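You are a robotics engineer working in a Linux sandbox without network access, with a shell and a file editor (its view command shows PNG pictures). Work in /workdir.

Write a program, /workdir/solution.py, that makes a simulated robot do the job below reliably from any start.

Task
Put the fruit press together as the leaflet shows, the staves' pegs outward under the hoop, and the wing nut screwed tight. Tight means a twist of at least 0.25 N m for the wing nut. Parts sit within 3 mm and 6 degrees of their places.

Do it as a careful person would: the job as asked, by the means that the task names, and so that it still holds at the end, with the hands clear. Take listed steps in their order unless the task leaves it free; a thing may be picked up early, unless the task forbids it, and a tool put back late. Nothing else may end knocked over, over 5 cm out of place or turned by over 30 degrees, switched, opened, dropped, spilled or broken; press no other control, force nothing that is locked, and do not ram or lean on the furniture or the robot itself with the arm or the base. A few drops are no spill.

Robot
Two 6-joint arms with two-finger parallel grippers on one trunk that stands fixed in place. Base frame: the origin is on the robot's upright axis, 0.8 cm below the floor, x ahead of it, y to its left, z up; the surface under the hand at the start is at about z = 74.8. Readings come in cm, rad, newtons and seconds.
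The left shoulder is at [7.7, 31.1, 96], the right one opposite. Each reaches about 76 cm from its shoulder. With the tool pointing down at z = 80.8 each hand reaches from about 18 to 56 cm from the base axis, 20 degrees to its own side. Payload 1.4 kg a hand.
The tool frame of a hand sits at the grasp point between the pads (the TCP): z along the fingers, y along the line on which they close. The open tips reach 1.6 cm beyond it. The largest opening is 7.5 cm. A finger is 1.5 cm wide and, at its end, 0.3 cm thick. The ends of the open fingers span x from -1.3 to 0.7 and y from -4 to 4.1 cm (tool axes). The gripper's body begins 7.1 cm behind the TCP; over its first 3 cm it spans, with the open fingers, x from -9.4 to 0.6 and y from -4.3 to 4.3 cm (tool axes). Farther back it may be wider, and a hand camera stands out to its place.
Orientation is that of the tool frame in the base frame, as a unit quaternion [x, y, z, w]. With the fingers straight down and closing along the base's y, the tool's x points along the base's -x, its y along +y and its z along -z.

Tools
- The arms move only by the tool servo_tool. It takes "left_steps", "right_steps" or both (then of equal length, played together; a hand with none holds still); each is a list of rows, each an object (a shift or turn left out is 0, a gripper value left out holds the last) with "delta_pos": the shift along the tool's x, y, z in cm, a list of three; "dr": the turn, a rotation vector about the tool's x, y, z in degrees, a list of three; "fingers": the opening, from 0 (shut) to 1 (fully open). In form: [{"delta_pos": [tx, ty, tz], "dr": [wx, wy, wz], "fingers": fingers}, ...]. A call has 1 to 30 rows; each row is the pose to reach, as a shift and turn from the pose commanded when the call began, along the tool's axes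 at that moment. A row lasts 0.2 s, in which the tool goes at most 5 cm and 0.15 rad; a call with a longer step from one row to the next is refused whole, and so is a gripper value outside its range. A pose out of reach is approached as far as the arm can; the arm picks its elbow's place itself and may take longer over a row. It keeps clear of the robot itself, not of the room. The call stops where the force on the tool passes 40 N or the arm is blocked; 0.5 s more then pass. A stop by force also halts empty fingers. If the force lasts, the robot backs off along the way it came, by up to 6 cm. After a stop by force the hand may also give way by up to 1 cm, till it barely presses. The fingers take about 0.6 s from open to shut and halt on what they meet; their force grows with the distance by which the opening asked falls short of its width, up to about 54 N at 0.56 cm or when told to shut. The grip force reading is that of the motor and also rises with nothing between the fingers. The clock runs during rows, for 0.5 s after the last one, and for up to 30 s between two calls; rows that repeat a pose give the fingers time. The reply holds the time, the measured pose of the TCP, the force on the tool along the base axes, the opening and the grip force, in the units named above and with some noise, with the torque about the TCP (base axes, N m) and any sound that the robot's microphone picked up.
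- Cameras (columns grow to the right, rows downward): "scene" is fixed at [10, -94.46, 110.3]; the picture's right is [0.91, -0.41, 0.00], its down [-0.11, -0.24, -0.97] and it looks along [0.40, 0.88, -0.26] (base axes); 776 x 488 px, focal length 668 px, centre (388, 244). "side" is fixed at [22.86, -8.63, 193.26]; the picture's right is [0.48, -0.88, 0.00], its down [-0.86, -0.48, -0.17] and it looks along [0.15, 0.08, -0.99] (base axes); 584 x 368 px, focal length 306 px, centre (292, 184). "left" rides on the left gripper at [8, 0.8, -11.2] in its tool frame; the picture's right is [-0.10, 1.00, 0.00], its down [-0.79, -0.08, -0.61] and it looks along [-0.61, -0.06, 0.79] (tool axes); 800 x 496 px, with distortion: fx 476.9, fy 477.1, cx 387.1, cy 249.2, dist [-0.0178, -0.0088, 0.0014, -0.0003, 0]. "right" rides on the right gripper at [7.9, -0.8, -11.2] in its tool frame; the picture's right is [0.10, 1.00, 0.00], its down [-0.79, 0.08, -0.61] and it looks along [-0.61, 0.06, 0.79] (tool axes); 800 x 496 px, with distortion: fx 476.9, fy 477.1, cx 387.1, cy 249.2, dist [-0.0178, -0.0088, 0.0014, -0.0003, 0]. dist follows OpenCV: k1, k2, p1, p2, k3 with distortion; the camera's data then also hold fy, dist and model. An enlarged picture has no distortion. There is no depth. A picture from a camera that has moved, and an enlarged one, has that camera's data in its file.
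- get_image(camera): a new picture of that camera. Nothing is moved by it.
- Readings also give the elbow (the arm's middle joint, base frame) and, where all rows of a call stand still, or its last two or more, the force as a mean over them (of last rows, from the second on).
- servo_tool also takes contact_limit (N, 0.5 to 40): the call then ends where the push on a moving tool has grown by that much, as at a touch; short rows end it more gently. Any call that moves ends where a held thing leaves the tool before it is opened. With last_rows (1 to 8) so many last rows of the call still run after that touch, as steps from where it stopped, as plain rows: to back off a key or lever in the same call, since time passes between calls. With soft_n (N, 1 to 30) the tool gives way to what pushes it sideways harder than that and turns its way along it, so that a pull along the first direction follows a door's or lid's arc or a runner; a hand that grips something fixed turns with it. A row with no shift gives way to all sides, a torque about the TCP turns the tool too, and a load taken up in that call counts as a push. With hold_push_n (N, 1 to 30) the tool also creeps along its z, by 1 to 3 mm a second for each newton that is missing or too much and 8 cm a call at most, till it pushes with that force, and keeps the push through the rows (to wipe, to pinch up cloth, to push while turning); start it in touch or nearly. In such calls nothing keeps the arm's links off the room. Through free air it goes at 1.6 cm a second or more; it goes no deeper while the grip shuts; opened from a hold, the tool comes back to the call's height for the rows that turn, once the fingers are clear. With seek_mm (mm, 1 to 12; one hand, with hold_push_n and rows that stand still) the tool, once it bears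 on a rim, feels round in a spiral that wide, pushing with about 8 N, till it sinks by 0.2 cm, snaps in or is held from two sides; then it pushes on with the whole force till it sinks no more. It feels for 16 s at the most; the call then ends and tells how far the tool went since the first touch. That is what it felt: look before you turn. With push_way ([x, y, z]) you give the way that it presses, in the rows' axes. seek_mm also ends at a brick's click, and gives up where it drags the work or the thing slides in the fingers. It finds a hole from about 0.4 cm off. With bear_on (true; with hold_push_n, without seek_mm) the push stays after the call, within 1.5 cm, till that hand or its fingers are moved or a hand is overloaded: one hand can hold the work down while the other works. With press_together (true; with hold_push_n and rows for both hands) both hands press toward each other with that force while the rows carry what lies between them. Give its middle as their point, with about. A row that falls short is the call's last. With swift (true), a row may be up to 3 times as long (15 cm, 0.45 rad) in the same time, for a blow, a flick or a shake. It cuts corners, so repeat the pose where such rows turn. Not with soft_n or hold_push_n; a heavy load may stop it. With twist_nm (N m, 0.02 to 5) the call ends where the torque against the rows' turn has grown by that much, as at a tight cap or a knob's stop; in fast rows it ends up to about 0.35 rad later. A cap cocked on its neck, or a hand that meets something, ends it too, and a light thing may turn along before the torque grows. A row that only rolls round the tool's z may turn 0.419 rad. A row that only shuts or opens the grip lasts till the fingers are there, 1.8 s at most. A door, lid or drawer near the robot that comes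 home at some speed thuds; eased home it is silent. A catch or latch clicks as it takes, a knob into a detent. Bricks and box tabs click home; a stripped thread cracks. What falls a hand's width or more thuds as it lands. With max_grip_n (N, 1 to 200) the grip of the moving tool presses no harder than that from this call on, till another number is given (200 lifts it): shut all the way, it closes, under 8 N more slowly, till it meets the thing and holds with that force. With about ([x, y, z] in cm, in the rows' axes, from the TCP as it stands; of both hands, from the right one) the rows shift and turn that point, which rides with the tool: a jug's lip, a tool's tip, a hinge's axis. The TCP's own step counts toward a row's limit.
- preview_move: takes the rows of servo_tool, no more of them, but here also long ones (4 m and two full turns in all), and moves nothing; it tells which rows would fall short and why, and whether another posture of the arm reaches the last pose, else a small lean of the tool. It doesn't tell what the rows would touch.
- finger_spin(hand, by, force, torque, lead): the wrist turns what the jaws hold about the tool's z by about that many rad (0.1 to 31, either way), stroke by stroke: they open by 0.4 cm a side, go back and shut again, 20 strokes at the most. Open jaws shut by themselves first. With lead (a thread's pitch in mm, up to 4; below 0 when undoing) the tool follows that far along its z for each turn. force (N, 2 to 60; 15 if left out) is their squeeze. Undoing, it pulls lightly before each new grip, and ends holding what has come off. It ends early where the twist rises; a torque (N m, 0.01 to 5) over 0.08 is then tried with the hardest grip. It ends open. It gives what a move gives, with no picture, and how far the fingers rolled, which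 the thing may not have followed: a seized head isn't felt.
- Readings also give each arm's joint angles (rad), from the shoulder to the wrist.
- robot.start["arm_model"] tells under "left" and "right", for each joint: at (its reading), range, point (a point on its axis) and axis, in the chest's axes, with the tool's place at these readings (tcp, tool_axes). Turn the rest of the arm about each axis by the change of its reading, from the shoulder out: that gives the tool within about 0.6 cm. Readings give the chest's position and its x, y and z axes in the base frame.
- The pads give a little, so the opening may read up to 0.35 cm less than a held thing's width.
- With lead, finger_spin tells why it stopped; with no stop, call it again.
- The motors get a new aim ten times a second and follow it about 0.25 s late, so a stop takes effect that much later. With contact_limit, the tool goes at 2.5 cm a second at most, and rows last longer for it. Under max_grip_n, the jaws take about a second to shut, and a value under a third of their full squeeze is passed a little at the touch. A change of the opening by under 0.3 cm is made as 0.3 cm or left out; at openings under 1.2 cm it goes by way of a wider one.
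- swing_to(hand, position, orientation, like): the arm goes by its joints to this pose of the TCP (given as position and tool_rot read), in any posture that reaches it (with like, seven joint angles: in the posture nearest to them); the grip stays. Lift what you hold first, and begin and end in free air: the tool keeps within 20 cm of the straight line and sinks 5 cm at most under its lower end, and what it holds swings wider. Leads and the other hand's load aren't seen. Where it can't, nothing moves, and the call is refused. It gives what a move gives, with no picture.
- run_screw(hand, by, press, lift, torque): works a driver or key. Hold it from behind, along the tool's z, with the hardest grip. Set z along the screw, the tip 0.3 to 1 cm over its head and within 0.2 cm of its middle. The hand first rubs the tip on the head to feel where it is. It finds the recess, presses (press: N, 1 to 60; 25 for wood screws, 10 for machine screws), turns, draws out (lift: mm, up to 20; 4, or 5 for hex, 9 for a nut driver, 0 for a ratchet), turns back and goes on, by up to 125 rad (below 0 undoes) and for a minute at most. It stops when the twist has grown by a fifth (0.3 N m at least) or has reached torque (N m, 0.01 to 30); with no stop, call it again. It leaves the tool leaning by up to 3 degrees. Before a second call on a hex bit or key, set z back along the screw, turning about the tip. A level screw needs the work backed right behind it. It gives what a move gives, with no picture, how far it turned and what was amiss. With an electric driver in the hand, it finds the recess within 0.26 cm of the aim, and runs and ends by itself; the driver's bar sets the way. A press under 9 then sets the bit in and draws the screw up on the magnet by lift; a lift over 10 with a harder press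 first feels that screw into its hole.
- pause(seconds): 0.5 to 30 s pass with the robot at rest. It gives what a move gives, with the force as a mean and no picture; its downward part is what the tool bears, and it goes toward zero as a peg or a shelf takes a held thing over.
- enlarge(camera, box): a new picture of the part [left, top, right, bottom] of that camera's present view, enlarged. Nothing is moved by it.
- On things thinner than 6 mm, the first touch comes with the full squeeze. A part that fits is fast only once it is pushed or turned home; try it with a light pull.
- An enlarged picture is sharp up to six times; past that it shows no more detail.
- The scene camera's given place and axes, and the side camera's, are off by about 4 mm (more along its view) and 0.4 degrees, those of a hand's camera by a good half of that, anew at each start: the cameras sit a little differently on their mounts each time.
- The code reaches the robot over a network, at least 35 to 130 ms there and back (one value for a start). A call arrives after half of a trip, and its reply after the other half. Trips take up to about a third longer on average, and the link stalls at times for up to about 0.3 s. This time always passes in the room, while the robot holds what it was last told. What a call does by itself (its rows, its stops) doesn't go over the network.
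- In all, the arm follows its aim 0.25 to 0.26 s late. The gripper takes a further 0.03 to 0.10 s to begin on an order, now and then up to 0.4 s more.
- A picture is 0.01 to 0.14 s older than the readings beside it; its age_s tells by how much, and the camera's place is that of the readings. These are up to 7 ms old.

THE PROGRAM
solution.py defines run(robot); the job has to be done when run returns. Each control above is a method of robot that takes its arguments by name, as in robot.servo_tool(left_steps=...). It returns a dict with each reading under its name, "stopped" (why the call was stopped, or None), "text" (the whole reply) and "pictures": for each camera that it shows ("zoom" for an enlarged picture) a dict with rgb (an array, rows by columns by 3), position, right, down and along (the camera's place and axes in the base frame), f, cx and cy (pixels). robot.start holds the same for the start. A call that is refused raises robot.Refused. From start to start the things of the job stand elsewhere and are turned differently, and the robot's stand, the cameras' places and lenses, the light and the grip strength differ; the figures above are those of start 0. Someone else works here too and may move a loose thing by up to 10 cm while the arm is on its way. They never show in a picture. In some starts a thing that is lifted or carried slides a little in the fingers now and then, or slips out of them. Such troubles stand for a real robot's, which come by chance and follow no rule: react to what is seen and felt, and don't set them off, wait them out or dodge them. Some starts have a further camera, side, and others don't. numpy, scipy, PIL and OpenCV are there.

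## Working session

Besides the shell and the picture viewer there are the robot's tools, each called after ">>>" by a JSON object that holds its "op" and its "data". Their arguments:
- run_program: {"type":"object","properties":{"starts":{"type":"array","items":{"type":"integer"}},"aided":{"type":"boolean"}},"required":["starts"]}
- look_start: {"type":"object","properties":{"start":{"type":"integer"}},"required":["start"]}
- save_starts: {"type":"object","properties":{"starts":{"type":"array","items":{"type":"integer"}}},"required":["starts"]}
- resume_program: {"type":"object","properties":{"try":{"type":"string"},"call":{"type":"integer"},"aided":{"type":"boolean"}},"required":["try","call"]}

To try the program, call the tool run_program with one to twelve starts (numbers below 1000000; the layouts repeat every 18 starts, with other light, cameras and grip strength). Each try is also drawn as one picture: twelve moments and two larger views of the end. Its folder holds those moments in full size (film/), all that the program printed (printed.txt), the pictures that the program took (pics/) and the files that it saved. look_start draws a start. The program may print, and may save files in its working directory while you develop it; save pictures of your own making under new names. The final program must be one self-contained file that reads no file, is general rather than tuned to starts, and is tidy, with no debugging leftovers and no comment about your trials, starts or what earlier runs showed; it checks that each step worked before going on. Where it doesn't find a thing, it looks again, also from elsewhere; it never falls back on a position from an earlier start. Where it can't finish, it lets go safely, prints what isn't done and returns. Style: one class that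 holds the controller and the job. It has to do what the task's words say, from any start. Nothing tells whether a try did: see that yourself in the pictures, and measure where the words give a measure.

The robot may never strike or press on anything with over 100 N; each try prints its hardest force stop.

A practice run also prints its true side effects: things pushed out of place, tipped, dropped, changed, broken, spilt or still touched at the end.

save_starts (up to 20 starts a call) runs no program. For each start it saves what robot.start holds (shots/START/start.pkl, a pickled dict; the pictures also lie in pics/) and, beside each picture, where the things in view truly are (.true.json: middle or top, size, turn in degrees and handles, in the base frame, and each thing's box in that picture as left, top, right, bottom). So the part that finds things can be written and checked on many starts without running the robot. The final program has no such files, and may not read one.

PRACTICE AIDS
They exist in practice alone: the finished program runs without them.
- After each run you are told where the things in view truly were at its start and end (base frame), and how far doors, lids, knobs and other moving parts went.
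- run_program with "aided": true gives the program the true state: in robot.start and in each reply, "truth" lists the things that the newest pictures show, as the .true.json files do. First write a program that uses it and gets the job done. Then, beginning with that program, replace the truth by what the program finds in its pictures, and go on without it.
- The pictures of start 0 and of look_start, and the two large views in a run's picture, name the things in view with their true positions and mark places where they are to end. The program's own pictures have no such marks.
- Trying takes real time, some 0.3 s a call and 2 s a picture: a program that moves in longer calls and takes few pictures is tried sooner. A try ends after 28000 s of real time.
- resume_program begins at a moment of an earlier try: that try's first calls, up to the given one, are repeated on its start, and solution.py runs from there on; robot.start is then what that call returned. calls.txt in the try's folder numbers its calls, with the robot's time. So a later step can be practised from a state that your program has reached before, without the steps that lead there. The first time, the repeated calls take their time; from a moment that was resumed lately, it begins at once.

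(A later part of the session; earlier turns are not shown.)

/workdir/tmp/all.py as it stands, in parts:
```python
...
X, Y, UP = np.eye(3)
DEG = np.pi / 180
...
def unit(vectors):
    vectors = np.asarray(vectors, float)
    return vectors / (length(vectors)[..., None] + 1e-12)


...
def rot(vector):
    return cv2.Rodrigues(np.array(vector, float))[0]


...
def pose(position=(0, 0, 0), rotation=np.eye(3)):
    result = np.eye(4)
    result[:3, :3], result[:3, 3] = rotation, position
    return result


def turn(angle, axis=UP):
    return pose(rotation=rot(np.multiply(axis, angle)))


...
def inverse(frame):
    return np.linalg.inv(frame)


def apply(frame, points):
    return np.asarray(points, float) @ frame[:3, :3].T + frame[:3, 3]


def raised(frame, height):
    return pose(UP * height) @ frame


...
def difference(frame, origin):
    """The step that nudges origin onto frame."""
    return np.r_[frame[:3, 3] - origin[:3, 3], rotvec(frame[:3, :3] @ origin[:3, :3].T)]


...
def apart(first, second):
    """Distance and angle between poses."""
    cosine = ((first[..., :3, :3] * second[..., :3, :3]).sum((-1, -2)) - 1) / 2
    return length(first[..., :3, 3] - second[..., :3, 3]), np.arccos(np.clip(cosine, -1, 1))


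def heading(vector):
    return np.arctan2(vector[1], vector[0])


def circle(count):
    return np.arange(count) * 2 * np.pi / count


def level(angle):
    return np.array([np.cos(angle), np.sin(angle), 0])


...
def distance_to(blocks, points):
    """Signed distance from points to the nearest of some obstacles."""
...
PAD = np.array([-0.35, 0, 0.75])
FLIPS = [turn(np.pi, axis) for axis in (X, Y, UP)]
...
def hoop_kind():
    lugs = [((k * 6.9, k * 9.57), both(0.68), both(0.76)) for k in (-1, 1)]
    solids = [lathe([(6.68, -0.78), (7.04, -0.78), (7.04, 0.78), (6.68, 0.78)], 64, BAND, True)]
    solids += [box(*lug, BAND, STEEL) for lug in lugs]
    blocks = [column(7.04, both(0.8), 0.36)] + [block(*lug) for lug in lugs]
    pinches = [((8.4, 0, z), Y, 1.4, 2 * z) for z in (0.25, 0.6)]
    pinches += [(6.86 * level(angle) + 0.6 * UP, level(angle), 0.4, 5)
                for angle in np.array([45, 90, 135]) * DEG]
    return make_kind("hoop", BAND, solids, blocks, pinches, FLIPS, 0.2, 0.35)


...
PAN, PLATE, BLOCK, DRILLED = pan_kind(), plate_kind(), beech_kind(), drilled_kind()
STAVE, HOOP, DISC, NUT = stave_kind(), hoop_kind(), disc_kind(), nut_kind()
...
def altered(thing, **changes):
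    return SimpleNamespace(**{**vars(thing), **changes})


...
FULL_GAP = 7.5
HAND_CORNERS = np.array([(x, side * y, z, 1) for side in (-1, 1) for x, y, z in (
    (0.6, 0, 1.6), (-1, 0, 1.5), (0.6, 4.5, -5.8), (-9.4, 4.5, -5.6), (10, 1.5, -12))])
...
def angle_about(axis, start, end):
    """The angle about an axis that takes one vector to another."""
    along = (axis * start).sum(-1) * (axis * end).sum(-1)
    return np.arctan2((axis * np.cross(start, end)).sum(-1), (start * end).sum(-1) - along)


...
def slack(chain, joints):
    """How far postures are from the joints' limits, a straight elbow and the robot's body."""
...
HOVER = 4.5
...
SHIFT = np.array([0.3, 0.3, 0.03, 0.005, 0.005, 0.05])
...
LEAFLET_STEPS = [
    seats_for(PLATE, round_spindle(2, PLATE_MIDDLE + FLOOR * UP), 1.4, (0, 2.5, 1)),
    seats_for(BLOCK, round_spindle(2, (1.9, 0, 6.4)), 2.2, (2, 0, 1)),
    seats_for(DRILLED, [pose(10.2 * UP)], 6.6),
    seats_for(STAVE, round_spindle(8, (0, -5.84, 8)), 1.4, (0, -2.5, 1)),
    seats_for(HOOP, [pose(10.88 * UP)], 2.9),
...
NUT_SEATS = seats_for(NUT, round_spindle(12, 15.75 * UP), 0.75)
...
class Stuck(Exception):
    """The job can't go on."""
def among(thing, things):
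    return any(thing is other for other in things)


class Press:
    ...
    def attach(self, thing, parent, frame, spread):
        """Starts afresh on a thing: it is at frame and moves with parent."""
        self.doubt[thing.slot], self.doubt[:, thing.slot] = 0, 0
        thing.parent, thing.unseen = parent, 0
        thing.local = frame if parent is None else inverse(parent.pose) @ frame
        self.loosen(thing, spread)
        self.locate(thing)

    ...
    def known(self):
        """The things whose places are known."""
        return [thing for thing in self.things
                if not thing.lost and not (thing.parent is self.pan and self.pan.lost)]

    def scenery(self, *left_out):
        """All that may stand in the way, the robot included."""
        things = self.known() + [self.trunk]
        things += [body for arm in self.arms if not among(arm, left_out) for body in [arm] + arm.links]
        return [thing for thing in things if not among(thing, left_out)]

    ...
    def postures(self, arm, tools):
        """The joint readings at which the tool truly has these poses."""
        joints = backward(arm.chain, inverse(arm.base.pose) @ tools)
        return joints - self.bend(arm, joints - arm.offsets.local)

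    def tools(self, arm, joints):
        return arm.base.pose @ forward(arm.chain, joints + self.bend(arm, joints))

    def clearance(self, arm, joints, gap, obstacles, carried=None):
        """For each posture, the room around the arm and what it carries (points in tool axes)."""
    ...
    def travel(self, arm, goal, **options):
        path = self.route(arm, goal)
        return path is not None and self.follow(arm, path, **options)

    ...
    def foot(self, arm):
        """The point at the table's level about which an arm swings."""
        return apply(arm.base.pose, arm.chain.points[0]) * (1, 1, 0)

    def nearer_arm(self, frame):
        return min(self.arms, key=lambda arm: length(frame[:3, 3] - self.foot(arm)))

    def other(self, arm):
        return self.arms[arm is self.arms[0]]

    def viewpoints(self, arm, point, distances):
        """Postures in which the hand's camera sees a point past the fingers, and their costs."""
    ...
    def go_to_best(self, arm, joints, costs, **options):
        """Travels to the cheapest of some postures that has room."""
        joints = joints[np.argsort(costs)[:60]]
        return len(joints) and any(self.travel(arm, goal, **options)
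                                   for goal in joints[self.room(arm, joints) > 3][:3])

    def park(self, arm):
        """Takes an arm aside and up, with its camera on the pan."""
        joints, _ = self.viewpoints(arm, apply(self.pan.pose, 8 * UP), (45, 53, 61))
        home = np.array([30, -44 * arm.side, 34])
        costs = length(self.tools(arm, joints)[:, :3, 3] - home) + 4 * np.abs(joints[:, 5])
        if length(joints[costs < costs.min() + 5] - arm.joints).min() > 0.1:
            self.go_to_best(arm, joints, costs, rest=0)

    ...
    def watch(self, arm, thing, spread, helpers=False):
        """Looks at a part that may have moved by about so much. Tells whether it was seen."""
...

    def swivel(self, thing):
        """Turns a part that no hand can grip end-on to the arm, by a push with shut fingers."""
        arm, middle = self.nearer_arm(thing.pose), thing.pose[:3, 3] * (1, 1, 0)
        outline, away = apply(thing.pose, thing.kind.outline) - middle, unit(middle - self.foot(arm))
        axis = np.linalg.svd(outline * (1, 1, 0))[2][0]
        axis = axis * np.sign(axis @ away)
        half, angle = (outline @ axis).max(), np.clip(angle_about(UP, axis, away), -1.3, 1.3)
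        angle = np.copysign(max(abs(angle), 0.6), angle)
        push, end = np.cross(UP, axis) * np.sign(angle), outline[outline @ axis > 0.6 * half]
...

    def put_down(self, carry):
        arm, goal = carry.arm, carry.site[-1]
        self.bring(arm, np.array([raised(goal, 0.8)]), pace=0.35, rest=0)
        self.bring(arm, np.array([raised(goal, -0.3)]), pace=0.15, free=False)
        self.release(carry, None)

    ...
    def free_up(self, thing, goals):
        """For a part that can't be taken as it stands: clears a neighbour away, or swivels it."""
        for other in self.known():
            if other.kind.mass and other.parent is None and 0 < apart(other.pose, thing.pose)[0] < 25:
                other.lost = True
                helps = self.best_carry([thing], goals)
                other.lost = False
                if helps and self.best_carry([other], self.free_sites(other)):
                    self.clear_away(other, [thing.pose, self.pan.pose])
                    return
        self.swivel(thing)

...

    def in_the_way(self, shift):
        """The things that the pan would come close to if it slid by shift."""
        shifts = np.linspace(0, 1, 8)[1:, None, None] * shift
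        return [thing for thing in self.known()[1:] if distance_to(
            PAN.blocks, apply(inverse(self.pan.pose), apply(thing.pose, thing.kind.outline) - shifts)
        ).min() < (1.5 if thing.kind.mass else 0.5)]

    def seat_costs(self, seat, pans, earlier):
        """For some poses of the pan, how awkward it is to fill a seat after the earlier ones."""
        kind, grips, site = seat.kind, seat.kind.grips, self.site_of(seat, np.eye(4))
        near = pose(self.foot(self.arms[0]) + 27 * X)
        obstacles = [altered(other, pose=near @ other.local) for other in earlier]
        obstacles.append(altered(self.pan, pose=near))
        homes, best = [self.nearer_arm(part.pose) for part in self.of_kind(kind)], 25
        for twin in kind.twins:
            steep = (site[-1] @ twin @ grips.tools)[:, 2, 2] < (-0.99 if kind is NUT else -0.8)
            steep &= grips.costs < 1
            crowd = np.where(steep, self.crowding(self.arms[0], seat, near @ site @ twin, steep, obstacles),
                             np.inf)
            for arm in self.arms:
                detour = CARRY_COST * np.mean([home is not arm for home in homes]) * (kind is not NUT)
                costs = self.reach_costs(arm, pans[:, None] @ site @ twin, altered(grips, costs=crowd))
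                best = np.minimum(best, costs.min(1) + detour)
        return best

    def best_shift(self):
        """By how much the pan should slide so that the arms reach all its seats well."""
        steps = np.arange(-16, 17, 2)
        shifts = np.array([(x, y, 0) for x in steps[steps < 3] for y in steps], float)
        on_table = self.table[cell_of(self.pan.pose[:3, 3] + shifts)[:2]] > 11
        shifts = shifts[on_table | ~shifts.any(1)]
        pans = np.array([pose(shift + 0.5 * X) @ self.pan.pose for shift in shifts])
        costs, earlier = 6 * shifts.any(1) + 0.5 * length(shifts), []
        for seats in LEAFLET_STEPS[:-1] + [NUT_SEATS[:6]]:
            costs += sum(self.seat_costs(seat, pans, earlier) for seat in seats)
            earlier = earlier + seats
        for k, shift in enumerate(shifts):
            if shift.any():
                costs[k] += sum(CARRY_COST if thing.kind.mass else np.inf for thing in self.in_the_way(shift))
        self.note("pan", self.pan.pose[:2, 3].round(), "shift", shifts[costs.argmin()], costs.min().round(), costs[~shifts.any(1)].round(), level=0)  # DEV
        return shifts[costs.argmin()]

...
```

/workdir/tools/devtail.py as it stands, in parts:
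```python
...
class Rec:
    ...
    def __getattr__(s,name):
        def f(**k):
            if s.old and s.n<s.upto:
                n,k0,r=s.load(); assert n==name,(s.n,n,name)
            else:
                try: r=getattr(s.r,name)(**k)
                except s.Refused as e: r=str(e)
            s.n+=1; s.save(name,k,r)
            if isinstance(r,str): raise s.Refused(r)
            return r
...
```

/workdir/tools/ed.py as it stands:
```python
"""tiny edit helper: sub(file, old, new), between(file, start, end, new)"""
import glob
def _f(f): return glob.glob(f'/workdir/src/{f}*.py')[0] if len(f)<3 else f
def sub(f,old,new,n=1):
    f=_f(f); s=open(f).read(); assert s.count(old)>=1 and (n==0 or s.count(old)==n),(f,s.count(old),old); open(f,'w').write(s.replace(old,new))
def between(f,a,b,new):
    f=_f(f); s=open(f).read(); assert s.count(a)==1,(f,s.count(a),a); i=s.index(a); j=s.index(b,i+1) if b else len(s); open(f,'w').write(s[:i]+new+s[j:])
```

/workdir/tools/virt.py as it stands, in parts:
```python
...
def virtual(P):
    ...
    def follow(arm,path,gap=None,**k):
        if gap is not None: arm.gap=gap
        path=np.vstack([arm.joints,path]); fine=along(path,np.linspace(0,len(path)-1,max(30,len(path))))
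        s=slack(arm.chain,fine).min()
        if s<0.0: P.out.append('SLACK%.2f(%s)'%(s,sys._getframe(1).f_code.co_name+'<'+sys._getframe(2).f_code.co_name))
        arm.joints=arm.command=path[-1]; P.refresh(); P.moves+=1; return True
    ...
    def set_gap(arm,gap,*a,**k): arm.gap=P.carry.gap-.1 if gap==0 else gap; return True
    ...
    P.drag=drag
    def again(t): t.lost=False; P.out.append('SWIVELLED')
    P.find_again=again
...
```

```bash
cd /workdir && cat > tmp/e.py <<'E'
from ed import *
between('j','    def swivel','    def put_down','''    def in_the_way(self, thing, shift):
        """The things that a thing would come close to if it slid by shift."""
        shifts, frame = np.linspace(0, 1, 8)[1:, None, None] * shift, inverse(thing.pose)
        return [other for other in self.known() if other is not thing and distance_to(
            thing.kind.blocks, apply(frame, apply(other.pose, other.kind.outline) - shifts)
        ).min() < (1.5 if other.kind.mass else 0.5)]

    @staticmethod
    def swivels(thing, away):
        """The push that turns a long part end-on to an arm, unless it lies so already."""
        middle = thing.pose[:3, 3] * (1, 1, 0)
        outline = apply(thing.pose, thing.kind.outline) - middle
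        axis = np.linalg.svd(outline * (1, 1, 0))[2][0]
        axis = axis * np.sign(axis @ away)
        half, angle = (outline @ axis).max(), np.clip(angle_about(UP, axis, away), -1.3, 1.3)
        if abs(angle) > 0.5 and among(thing.kind, (BLOCK, DRILLED)):
            push, end = np.cross(UP, axis) * np.sign(angle), outline[outline @ axis > 0.6 * half]
            touch = middle + 0.78 * half * axis + ((end @ push).min() - 0.2) * push
            touch += 0.8 * end[:, 2].mean() * UP
            pivot = pose(middle - 0.4 * half * axis)
            turns = [pivot @ turn(part) @ inverse(pivot) for part in np.linspace(0, angle, 6)]
            tips = [touch - 1.8 * push] + [apply(move, touch) for move in turns]
            yield SimpleNamespace(tips=tips + [tips[-1] - 1.5 * unit(tips[-1] - tips[-2])],
                                  move=turns[-1], force=np.zeros(3))

    def pulls(self, thing, away):
        """The pushes that draw a part nearer over free table: on its top, or inside the hoop."""
        for distance, swerve in itertools.product((9, 6, 3), (0, 0.4, -0.4, 0.8, -0.8)):
            way, touch, press = -rot(swerve * UP) @ away, thing.pose[:3, 3].copy(), 6
            touch[2] = apply(thing.pose, thing.kind.outline)[:, 2].max()
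            if thing.kind is HOOP:
                touch, press = touch + 5.2 * way - UP, 0
            if not self.in_the_way(thing, distance * way):
                tips = [touch + part * way for part in np.linspace(0, distance, 6)]
                yield SimpleNamespace(tips=[touch + 1.5 * UP, *tips, tips[-1] + 1.5 * UP],
                                      move=pose(distance * way), force=0.4 * press * way - press * UP)

    def finger_path(self, arm, thing, push, away):
        """The postures that lead the shut fingers' tip along a push, or None."""
        tips = [push.tips[0] + 5 * UP - 2 * away, *push.tips, push.tips[-1] + 5 * UP - 2 * away]
        hands = [turn(heading(away) + swerve) @ turn(np.pi - slant, Y) @ turn(roll) @ pose(-1.5 * UP)
                 for swerve in (-0.3, 0, 0.3) for slant in np.arange(0, 1.3, 0.1) for roll in circle(12)]
        paths = self.postures(arm, np.array([[pose(tip) @ hand for tip in tips] for hand in hands]))
        options, others = [], self.scenery(thing, *self.arms)
        for path in paths[slack(arm.chain, paths).min(1) > 0.04]:
            before, after = (self.clearance(arm, path, 0, [altered(thing, pose=frame)])
                             for frame in (thing.pose, push.move @ thing.pose))
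            if min(before[:2].min(), self.clearance(arm, path, 0, others).min()) > 0.4:
                height = (self.tools(arm, path[2]) @ HAND_CORNERS[2:].T)[2].min()
                options.append((before[2] + after[-3] + 0.05 * height, path))
        return max(options, key=lambda option: option[0])[1] if options else None

    def nudge(self, thing):
        """Pushes a part that no hand can grip, so that it comes to lie better."""
        arm, expected = self.nearer_arm(thing.pose), thing.pose
        away = unit((expected[:3, 3] - self.foot(arm)) * (1, 1, 0))
        for push in itertools.chain(self.swivels(thing, away), self.pulls(thing, away)):
            path = self.finger_path(arm, thing, push, away)
            if path is not None:
                break
        else:
            raise Stuck(f"no hand can get the {thing.kind.name} to its place")
        self.note("nudge", thing.kind.name, difference(push.move @ expected, expected).round(1), path[2].round(2), level=0)  # DEV
        self.park(self.other(arm))
        if self.travel(arm, path[0], gap=FULL_GAP):
            thing.lost = not self.watch(arm, thing, SHIFT)
            if not thing.lost and apart(thing.pose, expected)[0] < 0.8:
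                self.set_gap(arm, 0.1)
                for part, force in ((path[1:3], 0), (path[2:-2], 1), (path[-2:], 0)):
                    arm.force = force * push.force
                    self.follow(arm, part, pace=0.2, free=False)
                    self.note("  nudged", (arm.pose - self.tools(arm, part[-1]))[:3, 3].round(1), self.reply[arm.name + "_contact_force"])  # DEV
                self.attach(thing, None, push.move @ thing.pose, SHIFT)
                self.go_to_best(arm, *self.viewpoints(arm, thing.pose[:3, 3], (33, 39)), gap=FULL_GAP)
                thing.lost = True

''')
between('k','    def in_the_way','    def seat_costs','')
sub('k','self.in_the_way(shift)','self.in_the_way(self.pan, shift)',0)
sub('k','clears a neighbour away, or swivels it','clears a neighbour away, or nudges it')
sub('k','self.swivel(thing)','self.nudge(thing)')
sub('c','''    pinches += [(6.86 * level(angle) + 0.6 * UP, level(angle), 0.4, 5)
                for angle in np.array([45, 90, 135]) * DEG]
''','')
sub('k','''            steep = (site[-1] @ twin @ grips.tools)[:, 2, 2] < (-0.99 if kind is NUT else -0.8)
            steep &= grips.costs < 1
''','''            steep = ((site[-1] @ twin @ grips.tools)[:, 2, 2] < -0.8) & (grips.costs < 1)
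''')
sub('k'," for home in homes]) * (kind is not NUT)"," for home in homes])")
sub('k','''        for seats in LEAFLET_STEPS[:-1] + [NUT_SEATS[:6]]:
''','''        hands = pans[:, None] @ [raised(seat.local, HOVER) @ FLIPS[0] @ pose(-PAD) for seat in NUT_SEATS]
        turns = [(slack(arm.chain, self.postures(arm, hands)) > 0.05).sum(1) for arm in self.arms]
        costs += 10 * np.maximum(7 - np.max(turns, 0), 0)
        for seats in LEAFLET_STEPS[:-1]:
''')
E
./py tmp/e.py; sed -i "s/P.out.append('SWIVELLED')/P.out.append('NUDGED')/" tools/virt.py; ./virt_all
```

```text
L1 [54. -8.] 22s Rst4 Rpa4 pan@43,-12 Rha4 Rha13 Rha8 Rbe5 Rbe12 Rbe5 NUDGED Rdr7 Rst5 Rst6 Rst6 Lst10 Lst11 Lst15 Rst5 Lst14 Rst5 Lst16 Rst5 NUDGED Rho13 Rdi5 Rwi6 Rwi-2/2.5 Rwi-2/3.1 Rwi-2/3.1
L6 [35.  0.] 19s Rpa4 pan@34,-4 Rha4 Rha14 Rha8 Rbe5 Rbe6 Rdr4 Lst7 Lst7 Lst7 Lst9 Rst9 Lst12 Lst13 Rst5 Lst15 Rst6 Lho9 Rdi7 Rwi7 Rwi-3/3.1 Rwi-3/3.1 Rwi-3/3.1
L10 [34. -4.] 20s Rha5 Rha7 Rbe10 Rbe5 Rbe10 Rbe6 Rdr4 Lst7 Lst8 Lst8 Lst9 Lst11 Lst11 Lst13 Rst6 Rst14 Rst5 Lho9 Rdi5 Rwi4 Rwi-1/1.8 Rwi-2/3.1 Rwi-2/3.1
L4 [41. -5.] 29s Rst4 Lst5 NOROUTE(take) Rpa!FAIL Rpa4 pan@34,-5 Rha8 Rha12 Rha9 Rbe5 Rbe10 Rbe5 Rdr4 Rst5 Rst7 Lst8 Rst8 Lst12 Lst13 Lst9 Lst14 Rst5 Lst12 Lst6 Lho8 Rdi5 Rwi4 Rwi-3/3.1 Rwi-3/3.1 Rwi-3/3.1
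L0 [45. -1.] 37s Rha4 Rpa4 pan@40,-13 Rha9 Rha9 Rha5 Rbe6 NUDGED Rbe11 Rbe5 Rdr4 Rst7 Lst10 Rst6 Lst10 Rst5 Lst10 Rst6 Lst10 Rst5 Lst10 Rst5 Rst12 Lst14 Rst6 NUDGED NUDGED Lho10 Rdi8 Rwi4 Rwi-1/2.1 Rwi-2/3.1 Rwi-2/3.1
L2 [ 45. -11.] 21s Rst4 Rpa4 pan@38,-8 Rha6 Rha9 Rbe9 Rbe5 Rbe10 Rbe5 Rdr4 Rst5 Rst6 Rst7 Rst7 Lst9 Lst11 Lst12 Lst14 Rst6 Lho9 Rdi5 Rwi5 Rwi-2/2.4 Rwi-2/3.1 Rwi-2/3.1
L3 [49.  5.] 18s Lst4 Lpa4 pan@38,11 Rha9 Rha10 Lha5 Rbe11 Lbe6 Rbe11 Lbe6 Rdr5 Lst4 Lst6 Lst6 Lst6 Lst6 Lst6 Lst7 Lst15 Lst5 Lho8 Rdi8 Rwi6 Lwi-2/3.1 Lwi-2/3.1 Lwi-2/3.1
L5 [49. -8.] 16s Rpa4 pan@42,-10 Rha9 Rha4 Rha11 Rha8 Rbe5 Rbe5 Rdr4 Rst5 Rst6 Rst6 Rst6 Rst9 Lst8 Lst6 Lst7 SLACK-0.03(release<_release) SLACK-0.03(travel<take) Lho9 Rdi7 Rwi7 Rwi-2/2.7 Rwi-2/3.1 Rwi-2/3.1
L8 [47.  1.] 19s Rha4 Rpa4 pan@38,-3 Rha4 Rha8 Rbe6 Rbe17 Rdr4 Lst7 Rst7 Lst8 Lst8 Lst10 Lst10 Rst6 Lst8 Lst13 Lho9 Rdi6 Rwi4 Rwi-1/1.9 Rwi-2/3.1 Rwi-2/3.1
L9 [50. -8.] 23s Rbe4 Rpa4 pan@37,-7 Rha4 Rha12 Rha8 Rbe5 Rbe5 Rdr4 Rst5 Rst6 Lst9 Lst10 Lst11 Rst11 Lst14 Lst15 Rst5 Lho9 Rdi6 Rwi4 Rwi-1/2.0 Rwi-2/3.1 Rwi-2/3.1
L11 [47. -7.] 21s Rpa4 pan@36,-4 Rha5 Rha11 Rha8 Rbe6 Rbe15 Rbe5 NUDGED Rdr7 Rst6 Lst7 Lst9 Lst9 Lst10 Lst11 Lst14 Rst5 Rst18 Rst5 Lho8 Rdi8 Rwi4 Rwi-1/2.1 Rwi-2/3.1 Rwi-2/3.1
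L13 [48.  4.] 16s Lha4 Lst5 Lpa4 pan@35,3 Lha9 Lha4 Rha20 Rha9 Rbe7 Lbe16 Lbe6 Rdr4 Lst5 Lst6 Lst6 Lst5 Lst5 Lst6 Lst7 Lst12 Lho8 Rdi6 Rwi6 Lwi-2/3.0 Lwi-3/3.1 Lwi-3/3.1
L14 [40.  5.] 14s Lpa4 pan@33,0 Rha5 Rha10 Rbe10 Rbe6 Rbe9 Rdr4 Lst5 Lst6 Lst5 Lst6 Lst5 Lst6 Lst6 Lst8 Lho8 Rdi7 Rwi4 Lwi-2/3.1 Lwi-2/3.1 Lwi-2/3.1
L15 [55. -2.] 24s Lst4 Rst4 Rpa4 pan@38,-3 Rha5 Rha8 Rbe6 Rbe8 Rdr5 Rst6 Rst7 Lst8 Rst8 Lst10 Lst12 Rst8 Lst12 Rst7 Lst8 Lho9 Rdi7 Rwi4 Rwi-1/2.1 Rwi-2/3.1 Rwi-2/3.1
L16 [51. -6.] 22s Rha5 Rbe4 Rpa4 pan@41,-14 Rha5 Rha8 Rbe5 Rbe16 Rdr4 Rst5 Rst6 Rst7 Rst10 Lst8 Lst10 Lst10 Rst5 Lst12 Rst5 NUDGED Lho9 Rdi6 Rwi6 Rwi-1/1.6 Rwi-2/3.1 Rwi-2/3.1
L17 [50. 16.] 19s Lst4 Lpa4 pan@39,15 Rha9 Lha5 Rha8 Lbe10 Lbe5 Lbe11 Lbe5 NUDGED Rdr7 Lst5 Lst5 Lst5 Lst6 Lst5 Lst5 Lst6 Lst7 NUDGED Lho12 NUDGED Rdi8 Lwi9 Lwi-3/3.1 Lwi-3/3.1 Lwi-3/3.1
```

```bash
cd /workdir && cat > tmp/e.py <<'E'
from ed import *
sub('/workdir/tools/devtail.py',"            if s.old and s.n<s.upto:\n","            if time.time()-_T0>3000: raise TimeoutError('watchdog')\n            if s.old and s.n<s.upto:\n")
E
./py tmp/e.py; ./res
```

```text
2314 lines
```

>>> {"op": "run_program", "data": {"starts": [71,55]}}

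```text
start 71: the program ran to its end; ended at 1502 s after 946 calls; force stops 0; side effects: pr disc is still touched; picture: runs/023_start71/film.png
truly, at the start (base frame, cm): press pan middle [49.0, 15.9, 80.5], turned -85.0 degrees; oak stave middle [30.9, 55.5, 78.0], turned -123.0 degrees; oak stave middle [38.8, 59.1, 78.0], turned -147.0 degrees; oak stave middle [29.3, 35.2, 78.0], turned 137.0 degrees; oak stave middle [26.8, 41.7, 78.0], turned -39.0 degrees; oak stave middle [50.5, 36.0, 78.0], turned 158.0 degrees; oak stave middle [48.0, 53.0, 78.0], turned -77.0 degrees; oak stave middle [49.9, 45.6, 78.0], turned -45.0 degrees; oak stave middle [30.4, 16.2, 78.0], turned 3.0 degrees; steel hoop middle [63.8, 47.3, 73.8], turned 113.0 degrees; half plate middle [50.7, -15.9, 74.8], turned 81.0 degrees; beech block middle [44.0, -0.3, 75.0], turned -175.0 degrees; half plate middle [40.6, -19.4, 74.8], turned 95.0 degrees; beech block middle [55.5, 0.6, 75.0], turned -107.0 degrees; drilled block middle [66.7, -9.3, 74.8], turned 99.0 degrees; iron disc middle [74.5, -30.8, 73.6], turned -167.0 degrees
truly, at the end (base frame, cm): press pan middle [41.0, 16.2, 80.5], turned -72.0 degrees; oak stave middle [30.4, 19.3, 75.6], turned -134.0 degrees; oak stave middle [53.3, 33.5, 73.9], turned -93.0 degrees; oak stave middle [45.0, 22.0, 81.1], turned 153.0 degrees; oak stave middle [44.2, 10.8, 81.0], turned 19.0 degrees; oak stave middle [48.0, 18.5, 81.1], turned 108.0 degrees; oak stave middle [37.8, 19.6, 82.7], turned -121.0 degrees; oak stave middle [47.8, 13.9, 81.0], turned 62.0 degrees; oak stave middle [38.8, 13.5, 82.1], turned -65.0 degrees; steel hoop middle [42.4, 16.6, 82.4], turned 104.0 degrees; half plate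 middle [39.9, 15.9, 77.8], turned 108.0 degrees; beech block middle [43.1, 14.9, 79.4], turned 109.0 degrees; half plate middle [44.6, 17.5, 77.8], turned -72.0 degrees; beech block middle [41.8, 18.4, 79.4], turned 109.0 degrees; drilled block middle [42.4, 16.6, 83.2], turned 113.0 degrees; iron disc middle [42.5, 16.4, 89.7], turned -66.0 degrees
[122|66|102]   peg -0.23 0.2 -0.43
[122|66|102] pan [51. 16.] shift [-8.  0.  0.] 42.0 [214.]
[182|84|107] drag [('l', [51.0, 16.0], 50, 1.2), ('l', [43.0, 16.0], 50, 1.2)]
[208|99|113] pan [43. 17.] shift [0. 0. 0.] 32.0 [32.]
[403|218|147] STOPPED stopped in row 4 (left hand): the arm was blocked; the commanded pose is now the measured one [] [-1.08  0.93  0.98  1.25  1.56  1.6 ]
[404|220|148] STOPPED stopped in row 3 (left hand): the arm was blocked; the commanded pose is now the measured one [] [-1.08  0.93  0.95  1.27  1.56  1.6 ]
[499|287|172] nudge drilled block [ 1.7 -0.9  0.   0.  -0.  -1.3] [ 0.5   1.13  1.53 -0.49  1.73 -1.49]
[527|296|173] LOOK FOR drilled block [ 69. -10.   1.] 0
[537|304|182]   found [ 71.6 -10.2   1.8] [-0.  0.  1.] [0.89 1.14]
[917|571|274] nudge hoop [-8.6 -2.6  0.   0.   0.  -0. ] [-0.36  1.3   0.68  1.01  1.6   1.33]
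[946|580|275] LOOK FOR hoop [56. 45.  0.] 0
[956|588|284]   found [57.1 44.9  0.8] [ 0. -0.  1.] [0.7  1.04]
[956|588|284] nudge hoop [-6.9 -5.7  0.   0.   0.  -0. ] [-0.2   1.31  0.64  1.22  1.55 -0.6 ]
[965|591|285]   refit hoop 0.61 0.57 [ 0.  -0.   0.1 -0.   0.   0. ]
[981|596|285] LOOK FOR hoop [50. 39.  0.] 0
[990|604|294]   found [50.9 40.3  0.8] [-0.  0.  1.] [0.72 1.16]
[1013|616|297]   refit hoop 0.56 0.54 [ 0.2  0.   0.   0.3  1.  -1.2]
[1016|620|300]   refit hoop 0.6 0.62 [ 0.  -0.   0.   0.  -0.2 -0. ]
[1116|691|324]   refit hoop 0.59 0.59 [ 0.  -0.  -0.   0.   0.1  0.1]
[1138|703|327] PUT ASIDE hoop
[1205|750|343]   refit hoop 0.59 0.64 [-0.   0.  -0.1 -0.2  0.  -0.2]
[1214|757|346]   refit hoop 0.61 0.62 [ 0.   0.1 -0.  -0.1 -0.   0. ]
[1240|777|355]   refit hoop 0.61 0.63 [-0.  -0.  -0.1 -0.   0.1 -0.3]
[1255|787|358]   refit hoop 0.62 0.64 [-0.   0.1 -0.   0.  -0.2 -0.2]
[1268|795|361]   refit hoop 0.61 0.63 [ 0.   0.1 -0.1  0.2 -0.1 -0. ]
[1280|800|361] PUT ASIDE hoop
[1351|844|372] MISSED disc
[1403|879|385]   refit disc 0.51 0.75 [ 0.  -0.2 -0.1 -4.  -0.1  0.2]
[1433|899|394]   refit disc 0.51 0.69 [-0.  -0.1 -0.2 -0.8  0.2  0.3]
[1502|946|412] PUT ASIDE disc
Stopped: there is no free way for the disc. Not done: disc, wing nut.
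[1502|946|412] PUT ASIDE disc
The right hand isn't clear: there is no free way for the disc
[1502|946|412] END real 1849 cpu 120

start 55: the program ran to its end; ended at 1043 s after 643 calls; force stops 0; side effects: none; picture: runs/023_start55/film.png
truly, at the start (base frame, cm): press pan middle [52.9, -8.0, 81.4], turned -95.0 degrees; oak stave middle [44.1, 41.5, 78.9], turned -118.0 degrees; oak stave middle [35.9, 8.7, 78.9], turned 140.0 degrees; oak stave middle [51.2, 26.6, 78.9], turned -92.0 degrees; oak stave middle [36.6, -13.3, 78.9], turned 0.0 degrees; oak stave middle [52.4, 14.7, 78.9], turned -47.0 degrees; oak stave middle [41.2, 33.1, 78.9], turned -14.0 degrees; oak stave middle [49.1, 35.8, 78.9], turned 125.0 degrees; oak stave middle [37.8, -0.4, 78.9], turned -115.0 degrees; steel hoop middle [69.6, 18.5, 74.7], turned 71.0 degrees; half plate middle [42.2, -46.0, 75.7], turned -81.0 degrees; beech block middle [63.2, -60.7, 75.9], turned 25.0 degrees; half plate middle [56.5, -45.9, 75.7], turned -83.0 degrees; beech block middle [47.5, -36.1, 75.9], turned -115.0 degrees; drilled block middle [69.2, -46.7, 75.7], turned -82.0 degrees; iron disc middle [48.7, -27.0, 74.5], turned 97.0 degrees
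truly, at the end (base frame, cm): press pan middle [41.3, -9.8, 81.4], turned -118.0 degrees; oak stave middle [36.9, -7.4, 81.9], turned -118.0 degrees; oak stave middle [45.4, -4.9, 81.9], turned 152.0 degrees; oak stave middle [44.2, -16.4, 81.9], turned 17.0 degrees; oak stave middle [48.0, -13.3, 81.9], turned 62.0 degrees; oak stave middle [39.4, -15.9, 81.9], turned -28.0 degrees; oak stave middle [36.5, -12.1, 81.9], turned -73.0 degrees; oak stave middle [40.6, -4.3, 81.9], turned -163.0 degrees; oak stave middle [48.4, -8.5, 81.9], turned 107.0 degrees; steel hoop middle [59.7, 24.4, 74.7], turned 64.0 degrees; half plate middle [44.8, -11.6, 78.7], turned -118.0 degrees; beech block middle [41.4, -12.1, 80.3], turned 62.0 degrees; half plate middle [40.2, -9.3, 78.7], turned 62.0 degrees; beech block middle [43.4, -8.8, 80.3], turned -119.0 degrees; drilled block middle [42.6, -10.3, 84.1], turned 62.0 degrees; iron disc middle [48.7, -27.0, 74.5], turned 97.0 degrees
[125|69|101] pan [54. -8.] shift [-12.  -2.   0.] 56.0 [252.]
[212|104|110] drag [('r', [54.0, -8.0], 50, 1.2), ('r', [42.0, -10.0], 50, 1.2)]
[246|122|117] pan [ 42. -10.] shift [0. 0. 0.] 39.0 [39.]
[463|273|167] nudge drilled block [ 1.3  1.2  0.  -0.  -0.   1.2] [-0.5   1.22  1.25 -0.28  1.14  1.27]
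[487|281|168] LOOK FOR drilled block [ 70. -45.   1.] 0
[497|290|177]   found [ 72.1 -45.3   1.8] [0. 0. 1.] [0.85 0.85]
[926|590|280] nudge hoop [-8.9  1.6  0.  -0.  -0.   0. ] [0.06 1.28 0.76 0.75 1.4  1.2 ]
[956|600|281] LOOK FOR hoop [60. 20.  0.] 0
[966|608|290]   found [62.7 19.5  0.8] [-0. -0.  1.] [0.72 0.97]
[966|608|290] nudge hoop [-3.3  5.   0.   0.   0.   0. ] [ 0.18  1.18  0.89  1.    1.52 -1.86]
[991|616|291] LOOK FOR hoop [59. 24.  0.] 0
[1002|625|300]   found [60.2 23.3  0.8] [-0.01 -0.    1.  ] [0.72 0.96]
[1002|625|300] nudge hoop [-1.8  2.4  0.   0.  -0.   0. ] [ 0.13  1.14  0.95  1.06  1.56 -1.85]
[1026|633|301] LOOK FOR hoop [58. 26.  0.] 0
[1035|641|310]   found [59.4 24.5  0.8] [-0.01 -0.    1.  ] [0.72 0.89]
Stopped: no hand can get the hoop to its place. Not done: hoop, disc, wing nut.
[1042|643|310] END real 1049 cpu 97
```

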